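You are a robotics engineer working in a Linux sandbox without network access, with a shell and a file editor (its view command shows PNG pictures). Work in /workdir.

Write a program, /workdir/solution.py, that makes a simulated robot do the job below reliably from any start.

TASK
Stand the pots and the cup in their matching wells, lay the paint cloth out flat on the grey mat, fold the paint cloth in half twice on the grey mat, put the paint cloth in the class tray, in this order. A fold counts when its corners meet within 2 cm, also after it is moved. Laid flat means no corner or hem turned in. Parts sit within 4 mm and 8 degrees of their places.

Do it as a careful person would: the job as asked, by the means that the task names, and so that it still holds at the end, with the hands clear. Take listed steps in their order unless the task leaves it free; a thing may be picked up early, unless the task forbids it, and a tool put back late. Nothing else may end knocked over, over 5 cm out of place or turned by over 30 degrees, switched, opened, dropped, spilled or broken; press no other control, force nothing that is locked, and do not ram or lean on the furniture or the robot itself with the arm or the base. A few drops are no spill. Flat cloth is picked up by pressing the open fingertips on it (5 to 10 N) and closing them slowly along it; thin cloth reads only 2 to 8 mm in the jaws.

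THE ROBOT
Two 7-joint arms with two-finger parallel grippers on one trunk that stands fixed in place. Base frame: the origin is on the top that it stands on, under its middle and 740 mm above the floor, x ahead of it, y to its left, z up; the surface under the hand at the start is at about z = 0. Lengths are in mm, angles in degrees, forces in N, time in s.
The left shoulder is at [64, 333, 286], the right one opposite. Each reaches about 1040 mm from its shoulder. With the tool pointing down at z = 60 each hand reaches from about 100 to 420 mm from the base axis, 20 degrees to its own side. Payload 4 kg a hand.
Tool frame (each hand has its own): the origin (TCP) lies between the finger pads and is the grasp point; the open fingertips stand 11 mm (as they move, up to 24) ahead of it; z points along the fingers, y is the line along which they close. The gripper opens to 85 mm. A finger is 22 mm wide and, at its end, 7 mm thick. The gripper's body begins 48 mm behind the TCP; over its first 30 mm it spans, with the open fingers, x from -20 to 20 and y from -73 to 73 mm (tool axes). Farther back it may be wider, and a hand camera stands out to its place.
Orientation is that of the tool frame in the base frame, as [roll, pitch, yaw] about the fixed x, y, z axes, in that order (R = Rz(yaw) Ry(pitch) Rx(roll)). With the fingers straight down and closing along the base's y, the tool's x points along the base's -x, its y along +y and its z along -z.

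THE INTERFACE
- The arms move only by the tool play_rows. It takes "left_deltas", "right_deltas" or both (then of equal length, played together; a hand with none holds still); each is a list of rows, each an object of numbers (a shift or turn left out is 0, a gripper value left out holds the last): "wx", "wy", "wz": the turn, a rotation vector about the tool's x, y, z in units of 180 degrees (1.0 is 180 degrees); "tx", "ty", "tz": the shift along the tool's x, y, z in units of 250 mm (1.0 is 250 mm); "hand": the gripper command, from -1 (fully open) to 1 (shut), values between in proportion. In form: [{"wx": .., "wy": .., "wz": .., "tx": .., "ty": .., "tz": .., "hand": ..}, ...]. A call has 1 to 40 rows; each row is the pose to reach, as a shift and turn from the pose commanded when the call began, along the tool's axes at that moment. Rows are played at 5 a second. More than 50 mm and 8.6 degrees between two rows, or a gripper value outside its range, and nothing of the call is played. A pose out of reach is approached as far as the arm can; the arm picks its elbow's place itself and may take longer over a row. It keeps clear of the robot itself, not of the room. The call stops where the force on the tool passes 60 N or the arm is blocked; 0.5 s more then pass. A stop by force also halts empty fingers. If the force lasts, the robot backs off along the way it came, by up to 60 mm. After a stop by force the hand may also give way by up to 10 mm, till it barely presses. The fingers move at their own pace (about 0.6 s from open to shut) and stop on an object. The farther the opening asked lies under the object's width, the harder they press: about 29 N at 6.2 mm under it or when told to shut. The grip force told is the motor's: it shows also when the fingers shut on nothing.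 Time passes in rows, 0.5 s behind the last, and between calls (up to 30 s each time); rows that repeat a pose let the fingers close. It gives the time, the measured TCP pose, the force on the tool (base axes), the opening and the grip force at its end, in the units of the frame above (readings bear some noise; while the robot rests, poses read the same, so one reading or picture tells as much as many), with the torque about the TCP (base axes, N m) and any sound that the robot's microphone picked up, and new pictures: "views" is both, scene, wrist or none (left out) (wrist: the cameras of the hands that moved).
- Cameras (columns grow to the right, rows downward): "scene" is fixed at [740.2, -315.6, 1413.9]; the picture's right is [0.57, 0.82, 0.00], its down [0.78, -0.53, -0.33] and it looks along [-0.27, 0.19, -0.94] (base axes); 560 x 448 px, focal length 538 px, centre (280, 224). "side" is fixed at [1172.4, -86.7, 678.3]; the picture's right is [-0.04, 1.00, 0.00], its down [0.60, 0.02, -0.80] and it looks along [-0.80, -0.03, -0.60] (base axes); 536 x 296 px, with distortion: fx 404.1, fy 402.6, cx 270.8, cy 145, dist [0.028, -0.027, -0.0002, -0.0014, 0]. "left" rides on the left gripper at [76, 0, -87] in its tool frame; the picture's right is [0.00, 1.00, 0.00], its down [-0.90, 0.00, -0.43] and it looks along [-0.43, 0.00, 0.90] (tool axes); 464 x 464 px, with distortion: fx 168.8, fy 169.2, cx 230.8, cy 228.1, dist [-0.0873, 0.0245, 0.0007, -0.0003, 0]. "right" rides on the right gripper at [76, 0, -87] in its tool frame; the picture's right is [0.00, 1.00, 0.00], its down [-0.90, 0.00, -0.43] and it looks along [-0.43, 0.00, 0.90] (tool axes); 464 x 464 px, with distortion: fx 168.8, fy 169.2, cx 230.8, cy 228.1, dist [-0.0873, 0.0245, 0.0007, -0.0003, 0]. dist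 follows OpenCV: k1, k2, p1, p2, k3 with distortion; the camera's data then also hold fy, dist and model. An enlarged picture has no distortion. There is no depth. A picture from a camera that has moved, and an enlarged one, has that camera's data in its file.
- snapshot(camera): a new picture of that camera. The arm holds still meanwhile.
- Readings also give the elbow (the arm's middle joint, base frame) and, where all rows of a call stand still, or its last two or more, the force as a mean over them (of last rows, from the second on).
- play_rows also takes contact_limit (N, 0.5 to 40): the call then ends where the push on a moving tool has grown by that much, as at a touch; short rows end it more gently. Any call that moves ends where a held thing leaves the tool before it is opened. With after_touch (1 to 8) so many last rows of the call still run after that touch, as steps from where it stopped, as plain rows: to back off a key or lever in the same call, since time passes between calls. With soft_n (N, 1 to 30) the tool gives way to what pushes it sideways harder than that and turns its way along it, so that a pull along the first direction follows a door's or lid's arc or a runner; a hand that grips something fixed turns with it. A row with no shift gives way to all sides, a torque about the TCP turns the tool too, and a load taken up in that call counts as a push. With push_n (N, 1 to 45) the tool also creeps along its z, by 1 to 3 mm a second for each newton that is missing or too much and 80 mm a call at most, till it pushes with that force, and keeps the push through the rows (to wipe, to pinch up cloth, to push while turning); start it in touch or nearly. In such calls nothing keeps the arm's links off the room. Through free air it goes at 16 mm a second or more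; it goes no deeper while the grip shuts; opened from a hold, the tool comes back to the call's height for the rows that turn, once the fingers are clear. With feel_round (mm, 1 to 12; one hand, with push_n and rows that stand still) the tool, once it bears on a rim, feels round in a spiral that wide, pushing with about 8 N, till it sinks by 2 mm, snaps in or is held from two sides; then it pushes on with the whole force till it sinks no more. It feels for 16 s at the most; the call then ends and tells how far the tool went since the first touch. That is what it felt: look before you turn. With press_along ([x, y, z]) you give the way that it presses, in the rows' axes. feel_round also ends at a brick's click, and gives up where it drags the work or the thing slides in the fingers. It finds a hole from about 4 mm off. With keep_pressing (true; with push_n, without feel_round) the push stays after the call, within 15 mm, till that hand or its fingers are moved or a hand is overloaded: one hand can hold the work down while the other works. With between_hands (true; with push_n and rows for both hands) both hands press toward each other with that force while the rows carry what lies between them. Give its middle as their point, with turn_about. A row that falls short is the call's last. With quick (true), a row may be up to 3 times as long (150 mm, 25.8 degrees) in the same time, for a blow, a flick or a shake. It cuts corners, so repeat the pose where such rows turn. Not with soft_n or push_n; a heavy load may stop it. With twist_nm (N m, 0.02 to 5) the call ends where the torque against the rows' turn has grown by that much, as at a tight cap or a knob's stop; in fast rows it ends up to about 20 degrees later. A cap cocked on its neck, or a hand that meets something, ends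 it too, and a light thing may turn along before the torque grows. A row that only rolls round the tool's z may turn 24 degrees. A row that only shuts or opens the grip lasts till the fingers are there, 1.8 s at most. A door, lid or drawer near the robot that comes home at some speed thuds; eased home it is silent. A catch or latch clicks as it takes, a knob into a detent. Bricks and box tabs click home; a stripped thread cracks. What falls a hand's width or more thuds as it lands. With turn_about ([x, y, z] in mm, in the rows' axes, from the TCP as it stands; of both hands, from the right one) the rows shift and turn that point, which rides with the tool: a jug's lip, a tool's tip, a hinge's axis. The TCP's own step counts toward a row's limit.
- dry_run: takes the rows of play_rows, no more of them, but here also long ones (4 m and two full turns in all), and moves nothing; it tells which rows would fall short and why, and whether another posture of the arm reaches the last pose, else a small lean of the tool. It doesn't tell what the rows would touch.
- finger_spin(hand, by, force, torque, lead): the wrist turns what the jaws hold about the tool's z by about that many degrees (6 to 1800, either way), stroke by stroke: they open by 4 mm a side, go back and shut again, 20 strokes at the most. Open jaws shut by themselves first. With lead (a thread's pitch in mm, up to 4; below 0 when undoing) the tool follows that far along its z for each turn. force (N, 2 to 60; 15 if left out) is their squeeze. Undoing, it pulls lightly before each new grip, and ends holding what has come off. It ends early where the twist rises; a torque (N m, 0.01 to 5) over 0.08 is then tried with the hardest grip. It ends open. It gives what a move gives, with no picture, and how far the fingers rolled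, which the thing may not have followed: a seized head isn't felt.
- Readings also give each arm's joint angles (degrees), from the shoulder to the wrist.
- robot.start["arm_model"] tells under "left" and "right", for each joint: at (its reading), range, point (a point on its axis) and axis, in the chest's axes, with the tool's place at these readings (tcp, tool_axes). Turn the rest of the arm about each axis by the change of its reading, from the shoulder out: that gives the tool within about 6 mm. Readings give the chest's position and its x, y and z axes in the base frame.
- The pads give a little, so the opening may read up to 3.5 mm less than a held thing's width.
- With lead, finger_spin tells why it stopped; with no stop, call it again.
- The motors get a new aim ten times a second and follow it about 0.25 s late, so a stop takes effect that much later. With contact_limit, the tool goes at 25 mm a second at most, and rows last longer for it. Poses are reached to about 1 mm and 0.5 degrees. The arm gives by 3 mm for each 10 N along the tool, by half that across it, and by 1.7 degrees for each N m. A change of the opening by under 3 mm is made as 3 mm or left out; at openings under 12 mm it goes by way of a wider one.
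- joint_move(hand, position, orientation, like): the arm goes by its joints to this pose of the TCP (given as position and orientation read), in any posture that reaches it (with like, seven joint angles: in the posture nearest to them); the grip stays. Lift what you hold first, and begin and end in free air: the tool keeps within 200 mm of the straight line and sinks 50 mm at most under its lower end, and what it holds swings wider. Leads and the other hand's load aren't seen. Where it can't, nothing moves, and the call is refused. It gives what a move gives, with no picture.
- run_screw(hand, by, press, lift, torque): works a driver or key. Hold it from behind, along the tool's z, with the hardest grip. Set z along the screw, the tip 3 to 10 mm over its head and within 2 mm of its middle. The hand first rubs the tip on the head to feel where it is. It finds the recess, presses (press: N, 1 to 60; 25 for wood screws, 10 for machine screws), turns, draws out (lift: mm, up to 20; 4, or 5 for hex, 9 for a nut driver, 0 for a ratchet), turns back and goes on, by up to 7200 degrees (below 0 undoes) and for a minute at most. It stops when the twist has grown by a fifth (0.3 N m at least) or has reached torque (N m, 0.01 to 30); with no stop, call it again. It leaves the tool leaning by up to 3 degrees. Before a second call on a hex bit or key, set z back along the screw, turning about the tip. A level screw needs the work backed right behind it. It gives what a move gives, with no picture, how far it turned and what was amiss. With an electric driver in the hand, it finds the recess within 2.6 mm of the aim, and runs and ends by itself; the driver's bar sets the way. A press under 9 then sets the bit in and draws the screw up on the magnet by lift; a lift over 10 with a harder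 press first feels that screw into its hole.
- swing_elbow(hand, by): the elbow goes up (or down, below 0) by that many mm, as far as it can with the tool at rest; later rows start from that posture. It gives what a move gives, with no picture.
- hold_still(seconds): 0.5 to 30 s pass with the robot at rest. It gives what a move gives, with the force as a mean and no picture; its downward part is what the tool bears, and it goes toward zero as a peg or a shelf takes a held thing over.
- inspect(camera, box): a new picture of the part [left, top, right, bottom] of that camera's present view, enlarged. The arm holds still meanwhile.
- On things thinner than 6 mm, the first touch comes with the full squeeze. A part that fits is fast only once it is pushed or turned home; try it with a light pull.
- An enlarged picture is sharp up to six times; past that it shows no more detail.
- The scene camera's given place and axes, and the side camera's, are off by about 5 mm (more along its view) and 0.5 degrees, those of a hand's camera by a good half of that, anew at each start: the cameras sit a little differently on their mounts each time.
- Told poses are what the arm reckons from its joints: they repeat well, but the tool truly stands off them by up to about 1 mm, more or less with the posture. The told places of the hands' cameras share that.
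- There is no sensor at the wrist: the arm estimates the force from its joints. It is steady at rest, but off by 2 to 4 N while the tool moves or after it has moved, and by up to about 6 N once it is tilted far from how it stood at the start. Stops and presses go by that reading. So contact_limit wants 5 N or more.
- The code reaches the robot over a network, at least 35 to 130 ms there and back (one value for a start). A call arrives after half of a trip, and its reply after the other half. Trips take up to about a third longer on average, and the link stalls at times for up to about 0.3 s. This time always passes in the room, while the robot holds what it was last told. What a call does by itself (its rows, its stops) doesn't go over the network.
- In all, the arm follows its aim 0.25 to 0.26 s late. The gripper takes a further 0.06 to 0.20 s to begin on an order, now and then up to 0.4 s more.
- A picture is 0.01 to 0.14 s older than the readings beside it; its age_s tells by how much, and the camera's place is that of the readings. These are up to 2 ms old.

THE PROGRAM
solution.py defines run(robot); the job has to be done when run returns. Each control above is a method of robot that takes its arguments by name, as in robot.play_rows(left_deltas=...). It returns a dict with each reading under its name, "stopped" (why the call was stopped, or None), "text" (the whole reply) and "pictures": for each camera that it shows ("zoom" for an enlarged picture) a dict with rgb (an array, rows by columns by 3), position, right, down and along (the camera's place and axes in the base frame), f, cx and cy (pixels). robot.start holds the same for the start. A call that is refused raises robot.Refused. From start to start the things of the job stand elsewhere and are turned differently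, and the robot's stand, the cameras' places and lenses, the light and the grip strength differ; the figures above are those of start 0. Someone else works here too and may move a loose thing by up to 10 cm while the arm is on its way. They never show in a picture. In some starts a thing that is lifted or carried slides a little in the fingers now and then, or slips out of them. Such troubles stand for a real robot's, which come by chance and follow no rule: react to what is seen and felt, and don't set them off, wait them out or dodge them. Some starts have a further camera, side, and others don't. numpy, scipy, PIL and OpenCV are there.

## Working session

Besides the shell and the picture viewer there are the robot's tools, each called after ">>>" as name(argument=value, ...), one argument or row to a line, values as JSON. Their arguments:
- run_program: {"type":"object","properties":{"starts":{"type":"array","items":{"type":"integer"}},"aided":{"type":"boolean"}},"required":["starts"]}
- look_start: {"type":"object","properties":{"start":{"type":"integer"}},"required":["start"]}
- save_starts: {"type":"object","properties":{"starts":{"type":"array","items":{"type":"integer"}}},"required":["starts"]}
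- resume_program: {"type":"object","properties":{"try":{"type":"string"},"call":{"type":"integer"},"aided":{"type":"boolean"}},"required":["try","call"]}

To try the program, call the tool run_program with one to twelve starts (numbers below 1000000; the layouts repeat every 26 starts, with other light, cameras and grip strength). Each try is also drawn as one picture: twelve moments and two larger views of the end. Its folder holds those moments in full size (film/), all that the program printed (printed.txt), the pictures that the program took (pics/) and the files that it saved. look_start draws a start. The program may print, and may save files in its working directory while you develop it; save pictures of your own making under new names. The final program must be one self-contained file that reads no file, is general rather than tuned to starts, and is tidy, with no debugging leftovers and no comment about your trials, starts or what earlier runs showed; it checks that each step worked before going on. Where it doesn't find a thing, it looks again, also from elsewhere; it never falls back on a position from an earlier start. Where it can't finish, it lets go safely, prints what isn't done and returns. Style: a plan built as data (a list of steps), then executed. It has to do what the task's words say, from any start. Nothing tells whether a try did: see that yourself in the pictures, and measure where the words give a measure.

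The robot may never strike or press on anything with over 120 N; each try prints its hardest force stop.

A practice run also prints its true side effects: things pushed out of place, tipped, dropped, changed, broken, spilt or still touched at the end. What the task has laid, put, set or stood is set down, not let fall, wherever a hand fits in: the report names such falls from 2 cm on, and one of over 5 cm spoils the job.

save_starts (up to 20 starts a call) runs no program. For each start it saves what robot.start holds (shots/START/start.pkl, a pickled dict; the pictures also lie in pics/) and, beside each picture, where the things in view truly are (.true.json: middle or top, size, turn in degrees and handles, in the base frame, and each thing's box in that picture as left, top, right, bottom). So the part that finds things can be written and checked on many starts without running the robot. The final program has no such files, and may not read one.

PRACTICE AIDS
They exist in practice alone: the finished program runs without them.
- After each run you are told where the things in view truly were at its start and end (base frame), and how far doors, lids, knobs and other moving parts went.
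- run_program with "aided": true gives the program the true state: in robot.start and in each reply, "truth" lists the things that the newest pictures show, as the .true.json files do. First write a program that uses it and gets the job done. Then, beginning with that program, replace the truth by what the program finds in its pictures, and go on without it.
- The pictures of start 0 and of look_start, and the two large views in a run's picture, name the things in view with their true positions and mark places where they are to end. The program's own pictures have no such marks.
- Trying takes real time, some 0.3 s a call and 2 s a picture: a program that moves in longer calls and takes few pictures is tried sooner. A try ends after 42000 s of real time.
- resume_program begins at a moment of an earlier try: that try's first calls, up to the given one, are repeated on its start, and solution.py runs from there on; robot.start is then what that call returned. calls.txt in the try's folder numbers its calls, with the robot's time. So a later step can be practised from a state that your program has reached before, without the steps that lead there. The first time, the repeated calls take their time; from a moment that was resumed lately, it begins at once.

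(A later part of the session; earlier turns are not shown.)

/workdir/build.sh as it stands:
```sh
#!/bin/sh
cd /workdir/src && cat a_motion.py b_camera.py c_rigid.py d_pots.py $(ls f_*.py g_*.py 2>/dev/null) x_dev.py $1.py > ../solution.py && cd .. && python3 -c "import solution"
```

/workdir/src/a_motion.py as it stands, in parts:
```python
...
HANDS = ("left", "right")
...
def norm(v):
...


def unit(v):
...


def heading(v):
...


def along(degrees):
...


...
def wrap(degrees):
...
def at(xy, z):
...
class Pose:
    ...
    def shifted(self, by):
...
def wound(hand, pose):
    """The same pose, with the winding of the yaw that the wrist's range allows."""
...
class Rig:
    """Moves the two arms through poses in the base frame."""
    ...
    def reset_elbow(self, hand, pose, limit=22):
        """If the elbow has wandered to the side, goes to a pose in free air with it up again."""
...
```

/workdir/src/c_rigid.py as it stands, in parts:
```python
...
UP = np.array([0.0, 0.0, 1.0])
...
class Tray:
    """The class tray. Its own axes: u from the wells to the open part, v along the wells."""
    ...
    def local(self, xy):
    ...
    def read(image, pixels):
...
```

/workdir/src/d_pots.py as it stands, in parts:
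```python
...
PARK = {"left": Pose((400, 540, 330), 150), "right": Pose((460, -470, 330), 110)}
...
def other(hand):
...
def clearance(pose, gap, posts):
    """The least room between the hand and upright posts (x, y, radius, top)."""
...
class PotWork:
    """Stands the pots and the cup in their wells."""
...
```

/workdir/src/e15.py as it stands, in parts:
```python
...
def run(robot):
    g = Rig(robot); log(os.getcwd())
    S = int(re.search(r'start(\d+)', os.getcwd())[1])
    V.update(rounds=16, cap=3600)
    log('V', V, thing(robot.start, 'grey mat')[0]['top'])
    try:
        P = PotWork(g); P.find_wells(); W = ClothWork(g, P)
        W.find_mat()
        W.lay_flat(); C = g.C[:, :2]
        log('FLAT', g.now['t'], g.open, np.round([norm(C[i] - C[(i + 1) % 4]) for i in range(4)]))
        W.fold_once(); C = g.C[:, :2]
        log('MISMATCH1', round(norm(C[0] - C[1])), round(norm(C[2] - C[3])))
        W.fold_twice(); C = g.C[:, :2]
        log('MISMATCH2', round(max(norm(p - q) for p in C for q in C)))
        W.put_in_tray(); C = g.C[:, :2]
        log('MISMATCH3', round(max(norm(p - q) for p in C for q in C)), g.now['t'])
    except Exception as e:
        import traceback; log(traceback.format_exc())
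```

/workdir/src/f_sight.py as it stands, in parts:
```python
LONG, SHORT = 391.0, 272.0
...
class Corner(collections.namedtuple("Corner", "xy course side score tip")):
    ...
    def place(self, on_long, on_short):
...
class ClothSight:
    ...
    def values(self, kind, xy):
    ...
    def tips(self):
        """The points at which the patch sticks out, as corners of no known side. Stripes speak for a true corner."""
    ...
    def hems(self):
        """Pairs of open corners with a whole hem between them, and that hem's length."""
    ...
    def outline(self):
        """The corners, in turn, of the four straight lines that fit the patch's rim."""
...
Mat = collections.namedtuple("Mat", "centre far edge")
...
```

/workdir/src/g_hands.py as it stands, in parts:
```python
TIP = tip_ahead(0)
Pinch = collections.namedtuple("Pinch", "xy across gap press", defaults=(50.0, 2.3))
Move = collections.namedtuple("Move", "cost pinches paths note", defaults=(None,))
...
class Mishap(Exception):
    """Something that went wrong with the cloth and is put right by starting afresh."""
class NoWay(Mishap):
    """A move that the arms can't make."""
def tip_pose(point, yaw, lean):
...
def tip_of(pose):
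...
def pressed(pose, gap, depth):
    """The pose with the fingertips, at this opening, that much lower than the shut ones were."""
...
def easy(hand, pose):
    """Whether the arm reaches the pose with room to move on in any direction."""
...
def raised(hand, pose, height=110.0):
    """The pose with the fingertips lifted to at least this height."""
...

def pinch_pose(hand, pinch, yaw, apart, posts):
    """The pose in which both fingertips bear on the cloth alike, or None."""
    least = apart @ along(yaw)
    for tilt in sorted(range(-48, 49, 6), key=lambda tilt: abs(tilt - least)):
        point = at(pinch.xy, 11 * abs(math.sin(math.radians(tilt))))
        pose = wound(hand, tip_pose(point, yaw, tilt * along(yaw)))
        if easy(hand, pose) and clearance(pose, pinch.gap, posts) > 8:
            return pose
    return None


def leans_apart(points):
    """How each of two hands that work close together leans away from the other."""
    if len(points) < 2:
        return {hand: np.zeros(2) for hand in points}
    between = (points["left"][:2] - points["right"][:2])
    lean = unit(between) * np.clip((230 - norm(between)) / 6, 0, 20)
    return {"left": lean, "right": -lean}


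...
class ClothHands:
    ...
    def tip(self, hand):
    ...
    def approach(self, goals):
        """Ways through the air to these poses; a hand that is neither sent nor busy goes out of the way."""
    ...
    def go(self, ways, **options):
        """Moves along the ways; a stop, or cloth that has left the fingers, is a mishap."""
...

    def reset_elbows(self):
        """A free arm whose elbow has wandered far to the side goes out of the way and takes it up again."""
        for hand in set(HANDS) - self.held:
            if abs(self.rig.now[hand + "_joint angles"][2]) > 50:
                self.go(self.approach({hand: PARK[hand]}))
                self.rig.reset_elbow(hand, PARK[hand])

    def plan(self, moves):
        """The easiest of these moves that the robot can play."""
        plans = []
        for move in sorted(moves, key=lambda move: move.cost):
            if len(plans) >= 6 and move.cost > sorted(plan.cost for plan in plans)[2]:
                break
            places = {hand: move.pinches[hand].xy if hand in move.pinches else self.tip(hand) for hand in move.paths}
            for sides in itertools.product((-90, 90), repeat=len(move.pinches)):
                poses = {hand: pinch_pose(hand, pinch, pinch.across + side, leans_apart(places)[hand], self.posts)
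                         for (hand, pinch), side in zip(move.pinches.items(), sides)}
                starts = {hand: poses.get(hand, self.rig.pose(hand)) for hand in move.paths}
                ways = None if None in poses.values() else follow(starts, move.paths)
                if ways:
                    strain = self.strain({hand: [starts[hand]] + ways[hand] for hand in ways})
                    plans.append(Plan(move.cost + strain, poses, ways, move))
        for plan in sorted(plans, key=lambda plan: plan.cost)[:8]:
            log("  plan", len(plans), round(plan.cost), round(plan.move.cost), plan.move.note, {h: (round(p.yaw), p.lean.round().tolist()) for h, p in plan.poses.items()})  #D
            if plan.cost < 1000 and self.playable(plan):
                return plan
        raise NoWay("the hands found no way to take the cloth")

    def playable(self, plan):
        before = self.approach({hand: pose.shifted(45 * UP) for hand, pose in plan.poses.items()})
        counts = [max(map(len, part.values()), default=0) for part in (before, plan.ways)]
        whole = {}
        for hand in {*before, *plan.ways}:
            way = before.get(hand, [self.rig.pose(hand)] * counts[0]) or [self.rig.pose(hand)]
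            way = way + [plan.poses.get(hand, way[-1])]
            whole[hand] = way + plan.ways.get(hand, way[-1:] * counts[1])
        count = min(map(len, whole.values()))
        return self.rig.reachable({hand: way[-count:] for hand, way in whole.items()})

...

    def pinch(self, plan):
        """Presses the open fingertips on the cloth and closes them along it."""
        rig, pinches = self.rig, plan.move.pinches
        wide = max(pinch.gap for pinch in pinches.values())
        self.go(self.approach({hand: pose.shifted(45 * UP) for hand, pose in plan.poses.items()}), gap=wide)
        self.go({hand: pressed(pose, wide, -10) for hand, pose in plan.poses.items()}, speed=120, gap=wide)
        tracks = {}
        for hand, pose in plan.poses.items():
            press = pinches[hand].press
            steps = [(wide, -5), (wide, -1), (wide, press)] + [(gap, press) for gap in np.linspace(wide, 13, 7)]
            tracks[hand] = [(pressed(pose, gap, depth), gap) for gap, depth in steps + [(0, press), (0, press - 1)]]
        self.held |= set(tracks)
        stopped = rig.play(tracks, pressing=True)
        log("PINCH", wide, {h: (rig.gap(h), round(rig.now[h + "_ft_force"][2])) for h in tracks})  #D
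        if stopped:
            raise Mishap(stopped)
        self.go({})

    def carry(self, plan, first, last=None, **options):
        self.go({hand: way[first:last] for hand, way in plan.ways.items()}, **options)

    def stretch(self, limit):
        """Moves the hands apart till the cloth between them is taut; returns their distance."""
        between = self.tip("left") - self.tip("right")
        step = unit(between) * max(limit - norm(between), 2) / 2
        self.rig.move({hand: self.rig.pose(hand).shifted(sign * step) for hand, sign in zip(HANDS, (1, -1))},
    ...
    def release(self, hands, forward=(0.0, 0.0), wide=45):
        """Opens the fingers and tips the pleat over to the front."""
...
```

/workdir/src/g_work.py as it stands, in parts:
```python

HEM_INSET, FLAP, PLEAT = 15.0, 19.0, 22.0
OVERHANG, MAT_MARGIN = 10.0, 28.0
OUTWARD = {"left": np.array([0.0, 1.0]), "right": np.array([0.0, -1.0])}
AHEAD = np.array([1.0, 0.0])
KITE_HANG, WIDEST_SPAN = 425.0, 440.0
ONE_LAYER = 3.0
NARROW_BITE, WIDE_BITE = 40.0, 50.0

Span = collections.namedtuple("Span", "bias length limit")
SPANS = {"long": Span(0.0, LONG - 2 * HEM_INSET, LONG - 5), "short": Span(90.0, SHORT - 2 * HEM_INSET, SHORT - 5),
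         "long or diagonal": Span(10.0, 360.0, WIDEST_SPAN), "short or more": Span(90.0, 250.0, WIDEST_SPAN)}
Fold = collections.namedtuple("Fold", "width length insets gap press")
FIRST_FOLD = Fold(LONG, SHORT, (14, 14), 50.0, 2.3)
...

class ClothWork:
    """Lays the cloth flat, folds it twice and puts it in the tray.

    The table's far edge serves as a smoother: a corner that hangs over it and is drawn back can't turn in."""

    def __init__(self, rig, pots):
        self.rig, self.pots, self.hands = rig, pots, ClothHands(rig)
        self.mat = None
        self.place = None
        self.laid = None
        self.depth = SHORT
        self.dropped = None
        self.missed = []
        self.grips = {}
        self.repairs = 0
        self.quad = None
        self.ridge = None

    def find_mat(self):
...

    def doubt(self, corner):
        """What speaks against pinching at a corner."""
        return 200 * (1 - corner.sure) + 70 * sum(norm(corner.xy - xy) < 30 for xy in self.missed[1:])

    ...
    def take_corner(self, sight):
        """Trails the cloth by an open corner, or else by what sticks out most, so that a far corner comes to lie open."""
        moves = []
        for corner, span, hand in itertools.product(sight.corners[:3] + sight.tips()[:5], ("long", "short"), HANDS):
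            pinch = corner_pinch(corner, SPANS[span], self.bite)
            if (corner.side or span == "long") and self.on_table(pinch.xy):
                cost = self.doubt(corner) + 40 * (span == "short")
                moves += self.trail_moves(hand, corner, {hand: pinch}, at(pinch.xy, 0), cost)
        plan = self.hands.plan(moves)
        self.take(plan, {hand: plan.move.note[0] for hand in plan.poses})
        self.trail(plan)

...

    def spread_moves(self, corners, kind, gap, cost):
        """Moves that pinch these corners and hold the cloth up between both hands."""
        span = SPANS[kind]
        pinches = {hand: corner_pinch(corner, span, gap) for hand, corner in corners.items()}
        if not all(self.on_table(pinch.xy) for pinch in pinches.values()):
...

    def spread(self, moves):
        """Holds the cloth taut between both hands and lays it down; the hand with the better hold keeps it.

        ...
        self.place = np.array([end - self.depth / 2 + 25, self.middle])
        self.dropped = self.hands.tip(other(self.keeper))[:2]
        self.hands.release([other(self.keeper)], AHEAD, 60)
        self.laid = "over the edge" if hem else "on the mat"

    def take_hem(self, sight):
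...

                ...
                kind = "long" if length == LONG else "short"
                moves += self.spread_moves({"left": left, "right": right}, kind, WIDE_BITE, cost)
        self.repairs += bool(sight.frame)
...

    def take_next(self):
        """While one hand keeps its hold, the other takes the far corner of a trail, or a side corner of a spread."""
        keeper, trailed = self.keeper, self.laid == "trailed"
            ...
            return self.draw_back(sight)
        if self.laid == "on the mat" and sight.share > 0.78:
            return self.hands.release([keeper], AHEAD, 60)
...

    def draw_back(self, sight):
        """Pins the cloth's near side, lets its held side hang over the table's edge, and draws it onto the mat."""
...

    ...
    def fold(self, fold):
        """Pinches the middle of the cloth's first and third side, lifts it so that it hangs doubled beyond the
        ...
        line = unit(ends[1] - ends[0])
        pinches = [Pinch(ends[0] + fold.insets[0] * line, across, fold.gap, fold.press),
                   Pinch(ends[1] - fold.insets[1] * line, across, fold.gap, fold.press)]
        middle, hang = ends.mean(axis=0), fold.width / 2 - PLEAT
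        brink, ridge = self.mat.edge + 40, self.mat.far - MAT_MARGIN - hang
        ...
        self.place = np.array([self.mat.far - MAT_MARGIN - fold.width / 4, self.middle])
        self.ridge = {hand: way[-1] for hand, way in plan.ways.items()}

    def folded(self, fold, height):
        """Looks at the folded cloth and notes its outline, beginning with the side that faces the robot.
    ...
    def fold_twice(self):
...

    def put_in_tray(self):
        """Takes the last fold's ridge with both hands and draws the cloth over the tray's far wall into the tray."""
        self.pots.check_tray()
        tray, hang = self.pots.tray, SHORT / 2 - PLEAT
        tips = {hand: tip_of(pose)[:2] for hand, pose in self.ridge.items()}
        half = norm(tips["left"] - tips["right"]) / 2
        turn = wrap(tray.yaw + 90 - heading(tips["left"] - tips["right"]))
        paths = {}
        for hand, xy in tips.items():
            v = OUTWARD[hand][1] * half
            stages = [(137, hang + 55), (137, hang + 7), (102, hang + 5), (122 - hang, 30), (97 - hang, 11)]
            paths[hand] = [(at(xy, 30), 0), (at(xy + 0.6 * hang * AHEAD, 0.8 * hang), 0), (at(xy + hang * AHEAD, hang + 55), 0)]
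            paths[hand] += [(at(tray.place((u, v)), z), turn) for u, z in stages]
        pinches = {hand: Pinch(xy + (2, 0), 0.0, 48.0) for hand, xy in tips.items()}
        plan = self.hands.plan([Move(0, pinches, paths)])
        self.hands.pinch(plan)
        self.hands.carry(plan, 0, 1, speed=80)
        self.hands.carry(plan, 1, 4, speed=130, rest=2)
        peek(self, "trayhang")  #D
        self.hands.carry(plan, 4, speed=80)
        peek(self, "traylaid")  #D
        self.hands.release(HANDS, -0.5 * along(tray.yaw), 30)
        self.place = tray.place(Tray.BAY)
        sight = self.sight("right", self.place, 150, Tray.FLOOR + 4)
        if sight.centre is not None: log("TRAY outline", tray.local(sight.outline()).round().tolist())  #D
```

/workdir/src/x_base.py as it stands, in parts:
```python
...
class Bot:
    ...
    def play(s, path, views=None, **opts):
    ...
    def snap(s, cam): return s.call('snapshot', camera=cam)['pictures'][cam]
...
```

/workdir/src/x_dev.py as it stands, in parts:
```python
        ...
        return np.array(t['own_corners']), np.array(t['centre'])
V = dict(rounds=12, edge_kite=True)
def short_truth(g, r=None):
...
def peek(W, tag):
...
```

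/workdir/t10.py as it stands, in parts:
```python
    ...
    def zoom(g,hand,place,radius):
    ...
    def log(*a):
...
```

>>> resume_program(
  try="028_start13",
  call=76,
  aided=true,
)

```text
start 13: the program ran to its end; ended at 405 s after 91 calls; force stops 0; side effects: none; picture: runs/030_start13/film.png
truly, at the start (base frame, mm): white class paint pot middle [305.0, -159.0, 22.0], turned -113.0 degrees; yellow class paint pot middle [204.0, -222.0, 22.0], turned -140.0 degrees; red class paint pot middle [371.0, -145.0, 22.0], turned -104.0 degrees; blue class paint pot middle [84.0, 64.0, 22.0], turned -81.0 degrees; black class paint pot middle [90.0, -58.0, 22.0], turned -130.0 degrees; green rinsing cup middle [543.0, -123.0, 30.0], turned 70.0 degrees; paint cloth middle [273.0, -345.0, 19.0], its own corners [[287.0, -344.0, 1.0], [193.0, -434.0, 4.0], [363.0, -382.0, 1.0], [282.0, -192.0, 1.0]], 28% lying open; grey mat top [410.0, 170.0, 0.0], turned -90.0 degrees; class tray top [522.0, -312.0, 6.0], turned -90.0 degrees; class tray middle [495.0, -312.0, 10.0], turned -90.0 degrees
truly, at the end (base frame, mm): white class paint pot middle [305.0, -159.0, 22.0], turned -113.0 degrees; yellow class paint pot middle [204.0, -221.0, 22.0], turned -138.0 degrees; red class paint pot middle [371.0, -145.0, 22.0], turned -104.0 degrees; blue class paint pot middle [84.0, 64.0, 22.0], turned -81.0 degrees; black class paint pot middle [90.0, -58.0, 22.0], turned -130.0 degrees; green rinsing cup middle [543.0, -123.0, 30.0], turned 70.0 degrees; paint cloth middle [607.0, 128.0, 5.0], its own corners [[699.0, 247.0, 1.0], [682.0, 180.0, 3.0], [718.0, 27.0, 11.0], [715.0, 30.0, 3.0]], 45% lying open; grey mat top [410.0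, 170.0, 0.0], turned -90.0 degrees; class tray top [522.0, -312.0, 6.0], turned -90.0 degrees; teal t-shirt middle [274.0, 563.0, 31.0], its own corners (two of the hem, then the upper outer ends) [[197.0, 556.0, 1.0], [269.0, 566.0, 1.0], [325.0, 462.0, 1.0], [220.0, 638.0, 1.0]], the middle of its top edge [359.0, 539.0, 5.0], 20% lying open; folded teal t-shirt middle [531.0, 555.0, 31.0], turned -89.0 degrees; folded teal t-shirt middle [530.0, 547.0, 10.0], turned -91.0 degrees
```

```bash
cd /workdir; grep -v '^     \.' runs/030_start13/log.txt | cut -c1-170
```

```text
TRIAL 62 12 0 14 lean [-12.   0.] press 8.0 F 5.8 11.8 13.7 tip off [3.1 2.  4.6] gap 6.5 before [274. 272.] drawn [88. 46.]
TRIAL 50 12 -50 14 lean [-12.   0.] press 6.1 F 8.1 12.1 11.4 tip off [ 4.4 -0.   4.3] gap 4.1 before [239. 273.] drawn [34. 38.]
TRIAL 74 12 45 14 lean [-18.   0.] press 6.1 F 8.1 11.3 9.6 tip off [1.5 1.6 5.6] gap 4.3 before [236. 253.] drawn [58. 35.]
TRIAL 62 18 -25 14 lean [-12.   0.] press 10.1 F 9.1 14.6 14.1 tip off [5.  1.3 4.6] gap 7.3 before [212. 235.] drawn [69. 45.]
TRIAL 50 18 25 14 lean [-18.   0.] press 13.0 F 5.5 16.1 15.1 tip off [5.2 3.7 5.7] gap 4.9 before [196. 238.] drawn [39. 45.]
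TRIAL 62 7 -60 14 lean [-12.   0.] press 2.4 F 7.8 6.9 8.6 tip off [1.3 1.4 5.2] gap 8.4 before [205. 249.] drawn [32. 24.]
TRIAL 74 7 10 14 lean [-12.   0.] press 2.0 F 8.2 7.6 4.1 tip off [0.8 0.6 4.9] gap 3.5 before [215. 243.] drawn [91. 60.]
TRIAL 62 12 55 14 lean [-24.   0.] press 6.3 F 7.9 10.5 7.7 tip off [3.5 0.7 6.2] gap 4.3 before [207. 261.] drawn [41. 34.]
TRIAL 50 12 -5 55 lean [-12.   0.] press 4.8 F 9.7 12.1 8.7 tip off [1.7 0.6 4.4] gap 4.1 before [201. 263.] drawn [38. 51.]
TRIAL 62 12 45 55 lean [-18.   0.] press 6.5 F 7.6 12.2 10.4 tip off [1.4 2.  6.6] gap 6.8 before [203. 257.] drawn [36. 33.]
TRIAL 74 12 -50 55 lean [-12.   0.] press 7.8 F 6.0 12.1 11.7 tip off [3.4 3.  4.2] gap 4.1 before [196. 256.] drawn [51. 53.]
TRIAL 62 18 20 55 lean [-12.   0.] press 11.4 F 7.5 16.1 15.1 tip off [3.3 5.2 4.8] gap 4.9 before [174. 232.] drawn [50. 57.]
TRIAL 62 7 -25 55 lean [-12.   0.] press 1.6 F 8.8 8.4 6.6 tip off [1.3 0.7 4.2] gap 4.1 before [181. 237.] drawn [52. 47.]
Traceback (most recent call last):
  File "solution.py", line 2023, in run
    overtime()
    ~~~~~~~~^^
  File "solution.py", line 1986, in overtime
    if time.time() - T0 > V.get('cap', 3000): raise Trouble('time')
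                                              ^^^^^^^^^^^^^^^^^^^^^
<run_path>.Trouble: time
```

```bash
cd /workdir
grep -h "^tray\|^MAT" runs/028_start{13,2,25}/log.txt | cut -c1-200; grep -n "def check_tray" -A22 src/d_pots.py; grep -n "^class Tray" -A32 src/*.py | cut -d- -f3- | cut -c1-140
```

```text
tray [ 495.66 -313.28] 0.14 ['black', 'blue', 'red', 'yellow', 'white'] [-0.88  2.07  3.25 -0.07  0.74  0.47] 0.5338167939439984
MAT Mat(centre=array([411., 166.]), far=np.float64(661.0), edge=np.float64(702.0))
tray [ 496.24 -263.52] -0.19 ['black', 'blue', 'red', 'yellow', 'white'] [-0.63 -1.03  0.52  0.1  -0.13  0.  ] 0.4247241067801326
MAT Mat(centre=array([411., 223.]), far=np.float64(661.0), edge=np.float64(699.0))
tray [ 446.52 -361.58] 0.02 ['black', 'blue', 'red', 'yellow', 'white'] [-0.96 -2.25  5.06  0.19 -0.23 -0.06] 0.3584030053798415
MAT Mat(centre=array([360., 121.]), far=np.float64(610.0), edge=np.float64(651.0))
164:    def check_tray(self):
165-        """Looks where the tray is now, and returns that view."""
166-        yaw = self.tray.yaw + (90 if self.rig.pose("right").yaw < 180 else 270)
167-        for height in (205, 380, 205):
168-            view, dots = self.look_at_tray(yaw, height)
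169-            if len(dots) >= 3 and height < 300:
170-                tray = fit_tray(self.tray, [(view, dots)], False)[0]
171-                log("  tray check", len(dots), (tray.dots() - self.tray.dots())[[0, 4], :2].round(1).tolist())  #D
172-                if np.abs(tray.dots() - self.tray.dots()).max() > 0.8:
173-                    self.tray = tray
174-                break
175-        return view
176-
177-    def tray_stays(self):
178-        """Whether the marks that show past the held vessel are still where they were."""
179-        view = self.rig.view("right")
180-        misses = [norm(pixel - view.pixels(self.tray.dots()[k])) for k, pixel in find_dots(view, self.tray, 10).items()]
181-        log("  dots", np.round(misses, 2))  #D
182-        return bool(misses) and np.median(misses) < 2.5
183-
184-    def posts(self, but):
185-        """The table, the tray and the other vessels."""
186-        posts = [(300, 0, 2000, 0), (*self.tray.place(Tray.BAY), 135, Tray.FLOOR)]
src/c_rigid.py:11:class Tray:
    """The class tray. Its own axes: u from the wells to the open part, v along the wells."""

    TOP, FLOOR = 20.0, 6.0
    DOTS = np.array([(-68.0, -51.8 + 38.0 * k) for k in range(5)])
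    POT_WELLS = DOTS - (24.0, 0.0)
    CUP_WELL = np.array([-90.0, -93.4])
    BAY, BAY_SIZE = np.array([27.0, 0.0]), np.array([174.0, 234.0])

    def __init__(self, centre, yaw, paints):
        self.centre, self.yaw, self.paints = np.array(centre, float), float(yaw), list(paints)

    @property
    def axes(self):
        return np.array([along(self.yaw), along(self.yaw + 90)])

    def place(self, uv):
        return self.centre + np.asarray(uv, float) @ self.axes

    def local(self, xy):
        return (np.asarray(xy, float)[..., :2] - self.centre) @ self.axes.T

    def well(self, vessel):
        return self.place(self.CUP_WELL if vessel is CUP else self.POT_WELLS[self.paints.index(vessel.paint)])

    def dots(self):
        return np.column_stack([self.place(self.DOTS), np.full(5, self.TOP)])


def find_tray(views):
    """The tray by its row of five painted wells and the dots beside them, or None."""
    grid = Grid((150, -700), (700, 0), 3.0)
    paints = [pot.paint for pot in POTS]
```

```bash
cd /workdir && python3 - <<'EOF'
s = open('src/g_hands.py').read()
s = s.replace('''Pinch = collections.namedtuple("Pinch", "xy across gap press", defaults=(50.0, 2.3))''',
 '''Pinch = collections.namedtuple("Pinch", "xy across force gap scoops", defaults=(8.0, 50.0, False))''')
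a = s.index('def pinch_pose('); b = s.index('def leans_apart')
s = s[:a] + '''def pinch_pose(hand, pinch, yaw, apart, posts):
    """The pose in which both fingertips bear alike, or None. In a scoop, the rear one stands beside the cloth."""
    least = apart @ along(yaw)
    for tilt in sorted(range(-48, 49, 6), key=lambda tilt: abs(tilt - least)):
        point = at(pinch.xy, 11 * abs(math.sin(math.radians(tilt))) + 2 * pinch.scoops)
        pose = wound(hand, tip_pose(point, yaw, tilt * along(yaw) - 6 * pinch.scoops * along(pinch.across)))
        if easy(hand, pose) and clearance(pose, pinch.gap, posts) > 8:
            return pose
    return None


''' + s[b:]
a = s.index('    def pinch(self, plan):'); b = s.index('    def carry(self')
s = s[:a] + '''    def pinch(self, plan):
        """Presses the open fingertips on the cloth and closes them along it. In a scoop, the front one stands still."""
        rig, pinches = self.rig, plan.move.pinches
        wide = max(pinch.gap for pinch in pinches.values())
        self.go(self.approach({hand: pose.shifted(45 * UP) for hand, pose in plan.poses.items()}), gap=wide)
        touch = {hand: [(pressed(pose, wide, depth), wide) for depth in (-25, -12, -6, -2, 1, 2, 2, 2)]
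                 for hand, pose in plan.poses.items()}
        stopped, tracks = rig.play(touch, pressing=True), {}
        if stopped:
            raise Mishap(stopped)
        for hand, pose in plan.poses.items():
            pinch = pinches[hand]
            depth = 2 + np.clip(0.6 * (pinch.force - rig.now[hand + "_ft_force"][2]), -1, 6)
            log("   press", hand, rig.now[hand + "_ft_force"][2], round(depth, 1))  #D
            creep = at(along(pinch.across), 0) * pinch.scoops / 2
            tracks[hand] = [(pressed(pose, gap, depth).shifted(creep * (wide - max(gap, 8))), gap)
                            for gap in (wide, wide, *np.linspace(wide, 13, 7)[1:], 0, 0)]
        self.held |= set(tracks)
        stopped = rig.play(tracks, pressing=True)
        log("PINCH", wide, {h: (rig.gap(h), round(rig.now[h + "_ft_force"][2])) for h in tracks})  #D
        if stopped:
            raise Mishap(stopped)
        self.go({})

''' + s[b:]
a = s.index('        for plan in sorted(plans, key=lambda plan: plan.cost)[:8]:'); b = s.index('    def playable')
s = s[:a] + '''        failed = collections.Counter()
        for plan in sorted(plans, key=lambda plan: plan.cost):
            start = tuple((hand, *pose.p.round(), round(pose.yaw)) for hand, pose in plan.poses.items())
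            if plan.cost < 1000 and failed[start] < (3 if start else 12) and failed.total() < 12:
                log("  plan", len(plans), round(plan.cost), round(plan.move.cost), plan.move.note, {h: (round(p.yaw), p.lean.round().tolist()) for h, p in plan.poses.items()})  #D
                if self.playable(plan):
                    return plan
                failed[start] += 1
        raise NoWay("the hands found no way to take the cloth")

''' + s[b:]
s = s.replace('''    def reset_elbows(self):
        """A free arm whose elbow has wandered far to the side goes out of the way and takes it up again."""
        for hand in set(HANDS) - self.held:
            if abs(self.rig.now[hand + "_joint angles"][2]) > 50:
                self.go(self.approach({hand: PARK[hand]}))
                self.rig.reset_elbow(hand, PARK[hand])''', '''    def reset_elbows(self, limit=50):
        """A free arm whose elbow has wandered far to the side goes out of the way and takes it up again."""
        for hand in set(HANDS) - self.held:
            if abs(self.rig.now[hand + "_joint angles"][2]) > limit:
                self.go(self.approach({hand: PARK[hand]}))
                self.rig.reset_elbow(hand, PARK[hand], limit)''')
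s = s.replace('''    def plan(self, moves):
        """The easiest of these moves that the robot can play."""
        plans = []
        for move in sorted(moves, key=lambda move: move.cost):
            if len(plans) >= 6 and move.cost > sorted(plan.cost for plan in plans)[2]:
                break
''', '''    def plan(self, moves):
        """The easiest of these moves that the robot can play, if need be with its elbows set right."""
        moves = sorted(moves, key=lambda move: move.cost)
        plan = self.easiest(moves, 0)
        if moves and not plan:
            self.reset_elbows(12)
            plan = self.easiest(moves, 150)
        if not plan:
            raise NoWay("the hands found no way to take the cloth")
        return plan

    def easiest(self, moves, leeway):
        plans = []
        for move in moves:
            if len(plans) >= 6 and move.cost > sorted(plan.cost for plan in plans)[2] + leeway:
                break
''').replace('''                failed[start] += 1
        raise NoWay("the hands found no way to take the cloth")
''', '''                failed[start] += 1
        return None
''')
open('src/g_hands.py', 'w').write(s)

s = open('src/g_work.py').read()
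s = s.replace('HEM_INSET, FLAP, PLEAT = 15.0, 19.0, 22.0', 'HEM_INSET, RIDGE_INSET, PLEAT = 15.0, 44.0, 22.0').replace('ONE_LAYER = 3.0\nNARROW_BITE, WIDE_BITE = 40.0, 50.0\n', 'ONE_LAYER = 3.4\n')
a = s.index('Fold = collections'); b = s.index('class ClothWork')
s = s[:a] + '''Fold = collections.namedtuple("Fold", "width length insets force gap")
FIRST_FOLD = Fold(LONG, SHORT, (14, 14), 8.0, 50.0)
SECOND_FOLD = Fold(SHORT, LONG / 2, (16, 14), 11.0, 48.0)


def corner_pinch(corner, span=SPANS["long"]):
    """A pinch at a corner that makes a pleat along one of its hems and keeps off its very tip."""
    if not corner.side:
        return Pinch(corner.place(RIDGE_INSET + 4, 0), corner.course)
    if span.bias < 45:
        return Pinch(corner.place(HEM_INSET, RIDGE_INSET), corner.course + 90)
    return Pinch(corner.place(RIDGE_INSET, HEM_INSET), corner.course)


''' + s[b:]
a = s.index('    @property\n    def bite'); b = s.index('    def doubt')
s = s[:a] + s[b:]
s = s.replace('corner_pinch(corner, SPANS[span], self.bite)', 'corner_pinch(corner, SPANS[span])').replace('def spread_moves(self, corners, kind, gap, cost)', 'def spread_moves(self, corners, kind, cost)').replace('corner_pinch(corner, span, gap) for', 'corner_pinch(corner, span) for').replace('kind, WIDE_BITE, cost)', 'kind, cost)')
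a = s.index('        if self.laid == "on the mat" and sight.share > 0.78:'); b = s.index('    def draw_back')
s = s[:a] + '''        if self.laid == "on the mat" and (sight.share > 0.78 or any(sight.hems())):
            return self.hands.release([keeper], AHEAD, 60)
        corners = [corner for corner in sight.corners + sight.tips()
                   if corner.xy[0] < self.mat.edge - 12 and norm(corner_pinch(corner).xy - held) > 150]
        merits = [4 * norm(held - corner.xy) if trailed else -1.5 * corner.xy[0] for corner in corners]
        moves = []
        for corner, merit in zip(corners, merits):
            short = not trailed and corner.side * wrap(heading(held - corner.xy) - corner.course) > 55
            cost = self.doubt(corner) + max(max(merits) - merit - 100 * trailed, 0)
            moves += self.spread_moves({hand: corner}, "short or more" if short else "long or diagonal", cost)
        return self.spread(moves)

''' + s[b:]
s = s.replace('''        """While one hand keeps its hold, the other takes the far corner of a trail, or a side corner of a spread."""''',
 '''        """While one hand keeps its hold, the other takes the far corner of a trail, or of doubled cloth the side
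        corner that sticks out most: that one lies on top."""''')
s = s.replace("        self.dropped = self.hands.tip(other(self.keeper))[:2]\n", "").replace("        self.dropped = None\n", "").replace("        self.ridge = None\n", "")
s = s.replace("across, fold.gap, fold.press)", "across, fold.force, fold.gap)")
s = s.replace("        self.ridge = {hand: way[-1] for hand, way in plan.ways.items()}\n", "")
a = s.index('    def put_in_tray')
s = s[:a] + '''    def put_in_tray(self):
        """Scoops up the last fold with both hands and draws the cloth over the tray's far wall into the tray."""
        tray, spine = self.pots.tray, self.quad[:2][np.argsort(-self.quad[:2, 1])]
        line = unit(spine[0] - spine[1])
        inward, half = along(heading(line) - 90), norm(spine[0] - spine[1]) / 2 - 18
        hang, turn = SHORT / 2 - V["deep"], wrap(tray.yaw - heading(inward))
        stages = [(137, hang + 55), (137, hang + 7), (102, hang + 5), (122 - hang, 30), (97 - hang, 13)]
        pinches, paths = {}, {}
        for hand in HANDS:
            v = OUTWARD[hand][1] * half
            xy = spine.mean(axis=0) + v * line + V["deep"] * inward
            pinches[hand] = Pinch(xy - (V["sgap"] / 2 - 4) * inward, heading(inward), V["sforce"], V["sgap"], True)
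            paths[hand] = [(at(xy + ahead * inward, z), 0) for ahead, z in ((0, 30), (0.6 * hang, 0.8 * hang), (hang, hang + 55))]
            paths[hand] += [(at(tray.place((u, v)), z), turn) for u, z in stages]
        plan = self.hands.plan([Move(0, pinches, paths)])
        self.hands.pinch(plan)
        peek(self, "scooped")  #D
        self.hands.carry(plan, 0, 1, speed=80)
        self.hands.carry(plan, 1, 4, speed=130, rest=2)
        peek(self, "trayhang")  #D
        self.hands.carry(plan, 4, speed=80)
        peek(self, "traylaid")  #D
        self.hands.release(HANDS, -0.5 * along(tray.yaw), 36)
        self.place = tray.place(Tray.BAY)
        sight = self.sight("right", self.place, 150, Tray.FLOOR + 4)
        if sight.centre is not None: log("TRAY outline", tray.local(sight.outline()).round().tolist())  #D
'''
open('src/g_work.py', 'w').write(s)
x = open('src/x_dev.py').read().replace("V = dict(rounds=12, edge_kite=True)", "V = dict(rounds=12, deep=41, sgap=50, sforce=10)")
open('src/x_dev.py', 'w').write(x)
EOF
cat > src/e17.py <<'EOF'
import os, re
def mism(g): return round(max(norm(p - q) for p in g.C[:, :2] for q in g.C[:, :2]))
def run(robot):
    global SECOND_FOLD
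    g = Rig(robot); S = int(re.search(r'start(\d+)', os.getcwd())[1]); V.update(cap=1500)
    tray, mount, mat = {13: ([495.66, -313.28], [-0.88, 2.07, 3.25, -0.07, 0.74, 0.47], (411., 166.)), 2: ([496.24, -263.52], [-0.63, -1.03, 0.52, 0.1, -0.13, 0], (411., 223.)), 25: ([446.52, -361.58], [-0.96, -2.25, 5.06, 0.19, -0.23, -0.06], (360., 121.))}[S]
    try:
        g.mount['right'] = np.array(mount)
        P = PotWork.__new__(PotWork); P.rig = g; P.tray = Tray(tray, 0, []); W = ClothWork(g, P)
        W.mat = Mat(np.array(mat), mat[0] + 250, mat[0] + 290); W.place = np.array([W.mat.far - 28 - 98, W.middle])
        W.folded(FIRST_FOLD, 2)
        W.fold_twice(); log('MISMATCH2', mism(g))
        W.put_in_tray(); log('MISMATCH3', mism(g), g.now['t'])
    except Exception as e:
        import traceback; log(traceback.format_exc())
EOF
./build.sh e15 && sed -i 's/W.put_in_tray(); C/P.check_tray(); W.put_in_tray(); C/' src/e15.py && timeout 500 python3 t10.py 5 22 2>&1 | cut -c1-150 | tail -30; ./build.sh e17; grep -n "mount\[" src/*.py | head
```

```text
   press right 0.0 6.8
   press left 0.0 6.8
  plan 4 110 18 None {'right': (180, [-12.0, -0.0]), 'left': (180, [12.0, 0.0])}
   press right 0.0 8.0
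   press left 0.0 8.0
  plan 4 90 0 None {'left': (90, [-6.0, 12.0]), 'right': (90, [-6.0, -12.0])}
   press left 0.0 8.0
   press right 0.0 8.0
9
===== 22 [360.  20.]
  plan 36 52 8  {'right': (130, [15.0, -18.0])}
   press right 0.0 6.8
  plan 6 25 19  {'left': (214, [-0.0, 0.0])}
   press left 0.0 6.8
  plan 6 11 9  {'right': (236, [0.0, -0.0])}
   press right 0.0 6.8
  plan 6 7 0  {'left': (90, [0.0, 0.0]), 'right': (270, [0.0, -0.0])}
   press left 0.0 6.8
   press right 0.0 6.8
FLAT 154.0 0.28 [114. 134. 217. 154.]
  plan 4 43 18 None {'left': (180, [-0.0, 0.0]), 'right': (180, [-0.0, 0.0])}
   press left 0.0 6.8
   press right 0.0 6.8
  plan 4 108 18 None {'left': (180, [-12.0, -0.0]), 'right': (180, [12.0, 0.0])}
   press left 0.0 8.0
   press right 0.0 8.0
  plan 4 142 0 None {'left': (90, [-6.0, 12.0]), 'right': (90, [-6.0, -12.0])}
   press left 0.0 8.0
   press right 0.0 8.0
9
src/a_motion.py:254:        return View(picture, self.gap(camera)).remounted(self.mount[camera]) if camera in HANDS else View(picture)
src/d_pots.py:159:                    self.tray, self.rig.mount["right"] = tray, mount
src/e17.py:8:        g.mount['right'] = np.array(mount)
```

>>> resume_program(
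  try="028_start13",
  call=76,
  aided=true,
)

```text
start 13: the program ran to its end; ended at 280 s after 27 calls; force stops 0; side effects: none; picture: runs/031_start13/film.png
truly, at the start (base frame, mm): white class paint pot middle [305.0, -159.0, 22.0], turned -113.0 degrees; yellow class paint pot middle [204.0, -222.0, 22.0], turned -140.0 degrees; red class paint pot middle [371.0, -145.0, 22.0], turned -104.0 degrees; blue class paint pot middle [84.0, 64.0, 22.0], turned -81.0 degrees; black class paint pot middle [90.0, -58.0, 22.0], turned -130.0 degrees; green rinsing cup middle [543.0, -123.0, 30.0], turned 70.0 degrees; paint cloth middle [273.0, -345.0, 19.0], its own corners [[287.0, -344.0, 1.0], [193.0, -434.0, 4.0], [363.0, -382.0, 1.0], [282.0, -192.0, 1.0]], 28% lying open; grey mat top [410.0, 170.0, 0.0], turned -90.0 degrees; class tray top [522.0, -312.0, 6.0], turned -90.0 degrees; class tray middle [495.0, -312.0, 10.0], turned -90.0 degrees
truly, at the end (base frame, mm): white class paint pot middle [305.0, -159.0, 22.0], turned -113.0 degrees; yellow class paint pot middle [204.0, -221.0, 22.0], turned -138.0 degrees; red class paint pot middle [371.0, -145.0, 22.0], turned -104.0 degrees; blue class paint pot middle [84.0, 64.0, 22.0], turned -81.0 degrees; black class paint pot middle [90.0, -58.0, 22.0], turned -130.0 degrees; green rinsing cup middle [543.0, -123.0, 30.0], turned 70.0 degrees; paint cloth middle [566.0, -285.0, 16.0], its own corners [[685.0, -300.0, 6.0], [609.0, -398.0, 23.0], [610.0, -403.0, 21.0], [681.0, -310.0, 3.0]], 31% lying open; grey mat top [410.0, 170.0, 0.0], turned -90.0 degrees; class tray top [522.0, -312.0, 6.0], turned -90.0 degrees; class tray middle [495.0, -312.0, 10.0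], turned -90.0 degrees; teal t-shirt middle [274.0, 563.0, 31.0], its own corners (two of the hem, then the upper outer ends) [[197.0, 556.0, 1.0], [269.0, 566.0, 1.0], [325.0, 462.0, 1.0], [220.0, 638.0, 1.0]], the middle of its top edge [359.0, 539.0, 5.0], 20% lying open; folded teal t-shirt middle [531.0, 555.0, 31.0], turned -89.0 degrees; folded teal t-shirt middle [530.0, 547.0, 10.0], turned -91.0 degrees
```

```bash
cd /workdir; grep -v '^     \.\|plan\|dry' runs/031_start13/log.txt | cut -c1-150
```

```text
SIGHT 1 right 210.6 ('[[649,253,1],[654,250,2],[641,-24,7],[638,-19,2]]', 0.52) [(2, 5, -1, 1.0, 1.0), (1, 1, 1, 0.98, 1.0)]
FOLDED excess [6.9 5.5 5.5 2.1] 0.522
   press left 9.3 3.0
   press right 9.0 3.2
PINCH 48.0 {'left': (4.1, 10), 'right': (2.7, 6)}
PEEK foldhang None ('[[704,90,1],[747,23,41],[741,36,30],[695,103,1]]', 0.14)
PEEK foldlaid None ('[[715,133,14],[640,27,2],[641,29,1],[712,124,3]]', 0.29)
SIGHT 2 right 249.1 ('[[716,135,14],[648,28,2],[646,31,1],[713,126,3]]', 0.32) [(2, 136, -1, 1.0, 1.0), (1, 4, 1, 0.98, 1.0)]
FOLDED excess [ -3.4 130.7  66.6   3.6] 0.326
MISMATCH2 127
   press left 7.9 3.3
   press right 6.3 4.2
PINCH 50 {'left': (9.7, 8), 'right': (2.7, 7)}
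PEEK scooped None ('[[729,147,12],[668,35,2],[664,34,1],[726,136,1]]', 0.29)
PEEK trayhang None ('[[718,-265,0],[655,-383,30],[637,-403,24],[715,-269,-1]]', 0.13)
PEEK traylaid None ('[[685,-299,7],[612,-397,25],[613,-403,23],[681,-308,3]]', 0.3)
SIGHT 3 right 280.0 ('[[685,-300,6],[609,-398,23],[610,-403,21],[681,-310,3]]', 0.31) [(1, 133, -1, 0.99, 1.0), (2, 4, 1, 0.92, 1.0)]
TRAY outline [[-64.0, 100.0], [-17.0, -90.0], [208.0, -91.0], [122.0, 130.0]]
MISMATCH3 127 280.0
```

```bash
cd /workdir && python3 - <<'EOF'
s = open('src/g_hands.py').read()
s = s.replace('''"xy across force gap scoops", defaults=(8.0, 50.0, False))''', '''"xy across force gap scoops waits", defaults=(8.0, 50.0, False, False))''')
a = s.index('    def pinch(self, plan):'); b = s.index('    def carry(self')
s = s[:a] + '''    def pinch(self, plan):
        """Makes the planned pinches; one that waits takes the ridge that the other hand has raised."""
        pinches = plan.move.pinches
        wide = max(pinch.gap for pinch in pinches.values())
        self.go(self.approach({hand: pose.shifted(45 * UP) for hand, pose in plan.poses.items()}), gap=wide)
        first = {hand: pose for hand, pose in plan.poses.items() if not pinches[hand].waits}
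        self.close(first, pinches, wide)
        if len(first) < len(pinches):
            self.go({hand: pose.shifted(V["raise"] * UP) for hand, pose in first.items()}, speed=60)
            if V.get("snap"): V["snap"]("ridge")  #D
            self.close({hand: pose for hand, pose in plan.poses.items() if hand not in first}, pinches, wide)
            if V.get("snap"): V["snap"]("closed")  #D

    def close(self, poses, pinches, wide):
        """Presses the open fingertips on the cloth and closes them along it. In a scoop, the front one stands still."""
        rig, tracks = self.rig, {}
        stopped = rig.play({hand: [(pressed(pose, wide, depth), wide) for depth in (-25, -12, -6, -2, 1, 2, 2, 2)]
                            for hand, pose in poses.items()}, pressing=True)
        if stopped:
            raise Mishap(stopped)
        for hand, pose in poses.items():
            pinch = pinches[hand]
            depth = 2 + np.clip(0.6 * (pinch.force - rig.now[hand + "_ft_force"][2]), -1, 8)
            log("   press", hand, rig.now[hand + "_ft_force"][2], round(depth, 1))  #D
            creep = at(along(pinch.across), 0) * pinch.scoops / 2
            tracks[hand] = [(pressed(pose, gap, depth).shifted(creep * (wide - max(gap, 8))), gap)
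                            for gap in (wide, wide, *np.linspace(wide, 13, round(wide / 7))[1:], 0, 0)]
        self.held |= set(tracks)
        stopped = rig.play(tracks, pressing=True)
        log("PINCH", wide, {h: (rig.gap(h), round(rig.now[h + "_ft_force"][2])) for h in tracks})  #D
        if stopped:
            raise Mishap(stopped)
        self.go({})

''' + s[b:]
open('src/g_hands.py', 'w').write(s)
s = open('src/g_work.py').read()
s = s.replace('''"width length insets force gap")
FIRST_FOLD = Fold(LONG, SHORT, (14, 14), 8.0, 50.0)
SECOND_FOLD = Fold(SHORT, LONG / 2, (16, 14), 11.0, 48.0)''', '''"width length insets force gap doubled")
FIRST_FOLD = Fold(LONG, SHORT, (14, 14), 8.0, 50.0, False)
SECOND_FOLD = Fold(SHORT, LONG / 2, (14, 18), 14.0, 50.0, True)''')
s = s.replace("Pinch(ends[1] - fold.insets[1] * line, across, fold.force, fold.gap)]", "Pinch(ends[1] - fold.insets[1] * line, across, fold.force, fold.gap, waits=fold.doubled)]")
open('src/g_work.py', 'w').write(s)
x = open('src/x_dev.py').read().replace("sforce=10)", "sforce=10, **{'raise': 15})")
open('src/x_dev.py', 'w').write(x)
e = open('src/e17.py').read()
e = e.replace("        W.folded(FIRST_FOLD, 2)\n", """        def snap(tag):
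            v = g.zoom('right', tip_of(g.pose('right'))[:2] + (5, 0), 55); cv2.imwrite('x_%s.png' % tag, v.rgb.astype(np.uint8)[:, :, ::-1]); log('SNAP', tag, short_truth(g))
        V['snap'] = snap
        W.folded(FIRST_FOLD, 2)
""").replace("        W.put_in_tray(); log", "        if mism(g) < 30: W.put_in_tray(); log")
open('src/e17.py', 'w').write(e)
EOF
./build.sh e17
```

```text
(no output)
```

>>> resume_program(
  try="028_start13",
  call=76,
  aided=true,
)

```text
start 13: the program ran to its end; ended at 257 s after 23 calls; force stops 0; side effects: none; picture: runs/032_start13/film.png
truly, at the start (base frame, mm): white class paint pot middle [305.0, -159.0, 22.0], turned -113.0 degrees; yellow class paint pot middle [204.0, -222.0, 22.0], turned -140.0 degrees; red class paint pot middle [371.0, -145.0, 22.0], turned -104.0 degrees; blue class paint pot middle [84.0, 64.0, 22.0], turned -81.0 degrees; black class paint pot middle [90.0, -58.0, 22.0], turned -130.0 degrees; green rinsing cup middle [543.0, -123.0, 30.0], turned 70.0 degrees; paint cloth middle [273.0, -345.0, 19.0], its own corners [[287.0, -344.0, 1.0], [193.0, -434.0, 4.0], [363.0, -382.0, 1.0], [282.0, -192.0, 1.0]], 28% lying open; grey mat top [410.0, 170.0, 0.0], turned -90.0 degrees; class tray top [522.0, -312.0, 6.0], turned -90.0 degrees; class tray middle [495.0, -312.0, 10.0], turned -90.0 degrees
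truly, at the end (base frame, mm): white class paint pot middle [305.0, -159.0, 22.0], turned -113.0 degrees; yellow class paint pot middle [204.0, -221.0, 22.0], turned -138.0 degrees; red class paint pot middle [371.0, -145.0, 22.0], turned -104.0 degrees; blue class paint pot middle [84.0, 64.0, 22.0], turned -81.0 degrees; black class paint pot middle [90.0, -58.0, 22.0], turned -130.0 degrees; green rinsing cup middle [543.0, -123.0, 30.0], turned 70.0 degrees; paint cloth middle [595.0, 147.0, 7.0], its own corners [[716.0, 156.0, 1.0], [645.0, 29.0, 2.0], [642.0, 31.0, 1.0], [714.0, 133.0, 5.0]], 32% lying open; grey mat top [410.0, 170.0, 0.0], turned -90.0 degrees; class tray top [522.0, -312.0, 6.0], turned -90.0 degrees; teal t-shirt middle [274.0, 563.0, 31.0], its own corners (two of the hem, then the upper outer ends) [[197.0, 556.0, 1.0], [269.0, 566.0, 1.0], [325.0, 462.0, 1.0], [220.0, 638.0, 1.0]], the middle of its top edge [359.0, 539.0, 5.0], 20% lying open; folded teal t-shirt middle [531.0, 555.0, 31.0], turned -89.0 degrees; folded teal t-shirt middle [530.0, 547.0, 10.0], turned -91.0 degrees
```

```bash
cd /workdir; cat > xr.sh <<'EOF'
d=$(ls -d runs/$1_start*); grep -v '^     \.\|plan\|dry' $d/log.txt | sed 's/, /,/g' | cut -c1-130
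python3 - $d <<'PY'
import sys,glob,cv2,numpy as np
fs=sorted(glob.glob(sys.argv[1]+'/x_*.png'))[::-1]+sorted(glob.glob(sys.argv[1]+'/sight*.png'))[1:]
ims=[cv2.imread(f) for f in fs]; ims=[cv2.resize(i,(int(i.shape[1]*300/i.shape[0]),300),interpolation=cv2.INTER_AREA) for i in ims]
if ims: cv2.imwrite('v/a.png',np.hstack(ims))
PY
EOF
chmod +x xr.sh; ./xr.sh 032
```

```text
SIGHT 1 right 210.6 ('[[649,253,1],[654,250,2],[641,-24,7],[638,-19,2]]',0.52) [(2,5,-1,1.0,1.0),(1,1,1,0.98,1.0)]
FOLDED excess [6.9 5.5 5.5 2.2] 0.522
   press left 9.4 4.8
PINCH 50.0 {'left': (4.1,14)}
SNAP ridge ('[[635,252,1],[638,249,2],[629,-23,7],[627,-19,2]]',0.47)
   press right 8.8 5.1
PINCH 50.0 {'right': (2.7,9)}
SNAP closed ('[[648,234,1],[651,228,2],[642,-6,6],[639,-2,1]]',0.44)
PEEK foldhang None ('[[711,159,-29],[750,23,42],[743,37,30],[658,106,1]]',0.15)
PEEK foldlaid None ('[[715,156,1],[640,27,2],[640,30,1],[713,133,6]]',0.3)
SIGHT 2 right 254.8 ('[[716,156,1],[645,29,2],[642,31,1],[714,133,5]]',0.32) [(2,136,-1,1.0,1.0),(1,3,1,1.0,1.0)]
SIGHT 3 right 256.8 ('[[716,156,1],[645,29,2],[642,31,1],[714,133,5]]',0.32) [(1,3,1,1.0,1.0),(2,137,-1,1.0,1.0)]
FOLDED excess [ -7.9 116.1  61.9  35.5] 0.33
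MISMATCH2 145
```

View /workdir/v/a.png

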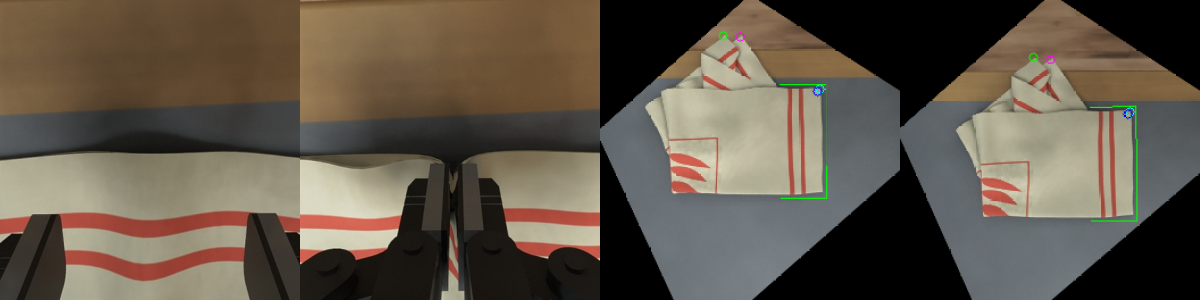

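```bash
cd /workdir && sed -i 's/SECOND_FOLD = Fold(SHORT, LONG \/ 2, (14, 18), 14.0, 50.0, True)/SECOND_FOLD = Fold(SHORT, LONG \/ 2, (14, 18), 12.0, 82.0, True)/; s/fold.width \/ 2 - PLEAT$/(fold.width - fold.gap) \/ 2 + 3/' src/g_work.py && grep -n "fold.gap) / 2" src/g_work.py && ./build.sh e17
```

```text
331:        middle, hang = ends.mean(axis=0), (fold.width - fold.gap) / 2 + 3
```

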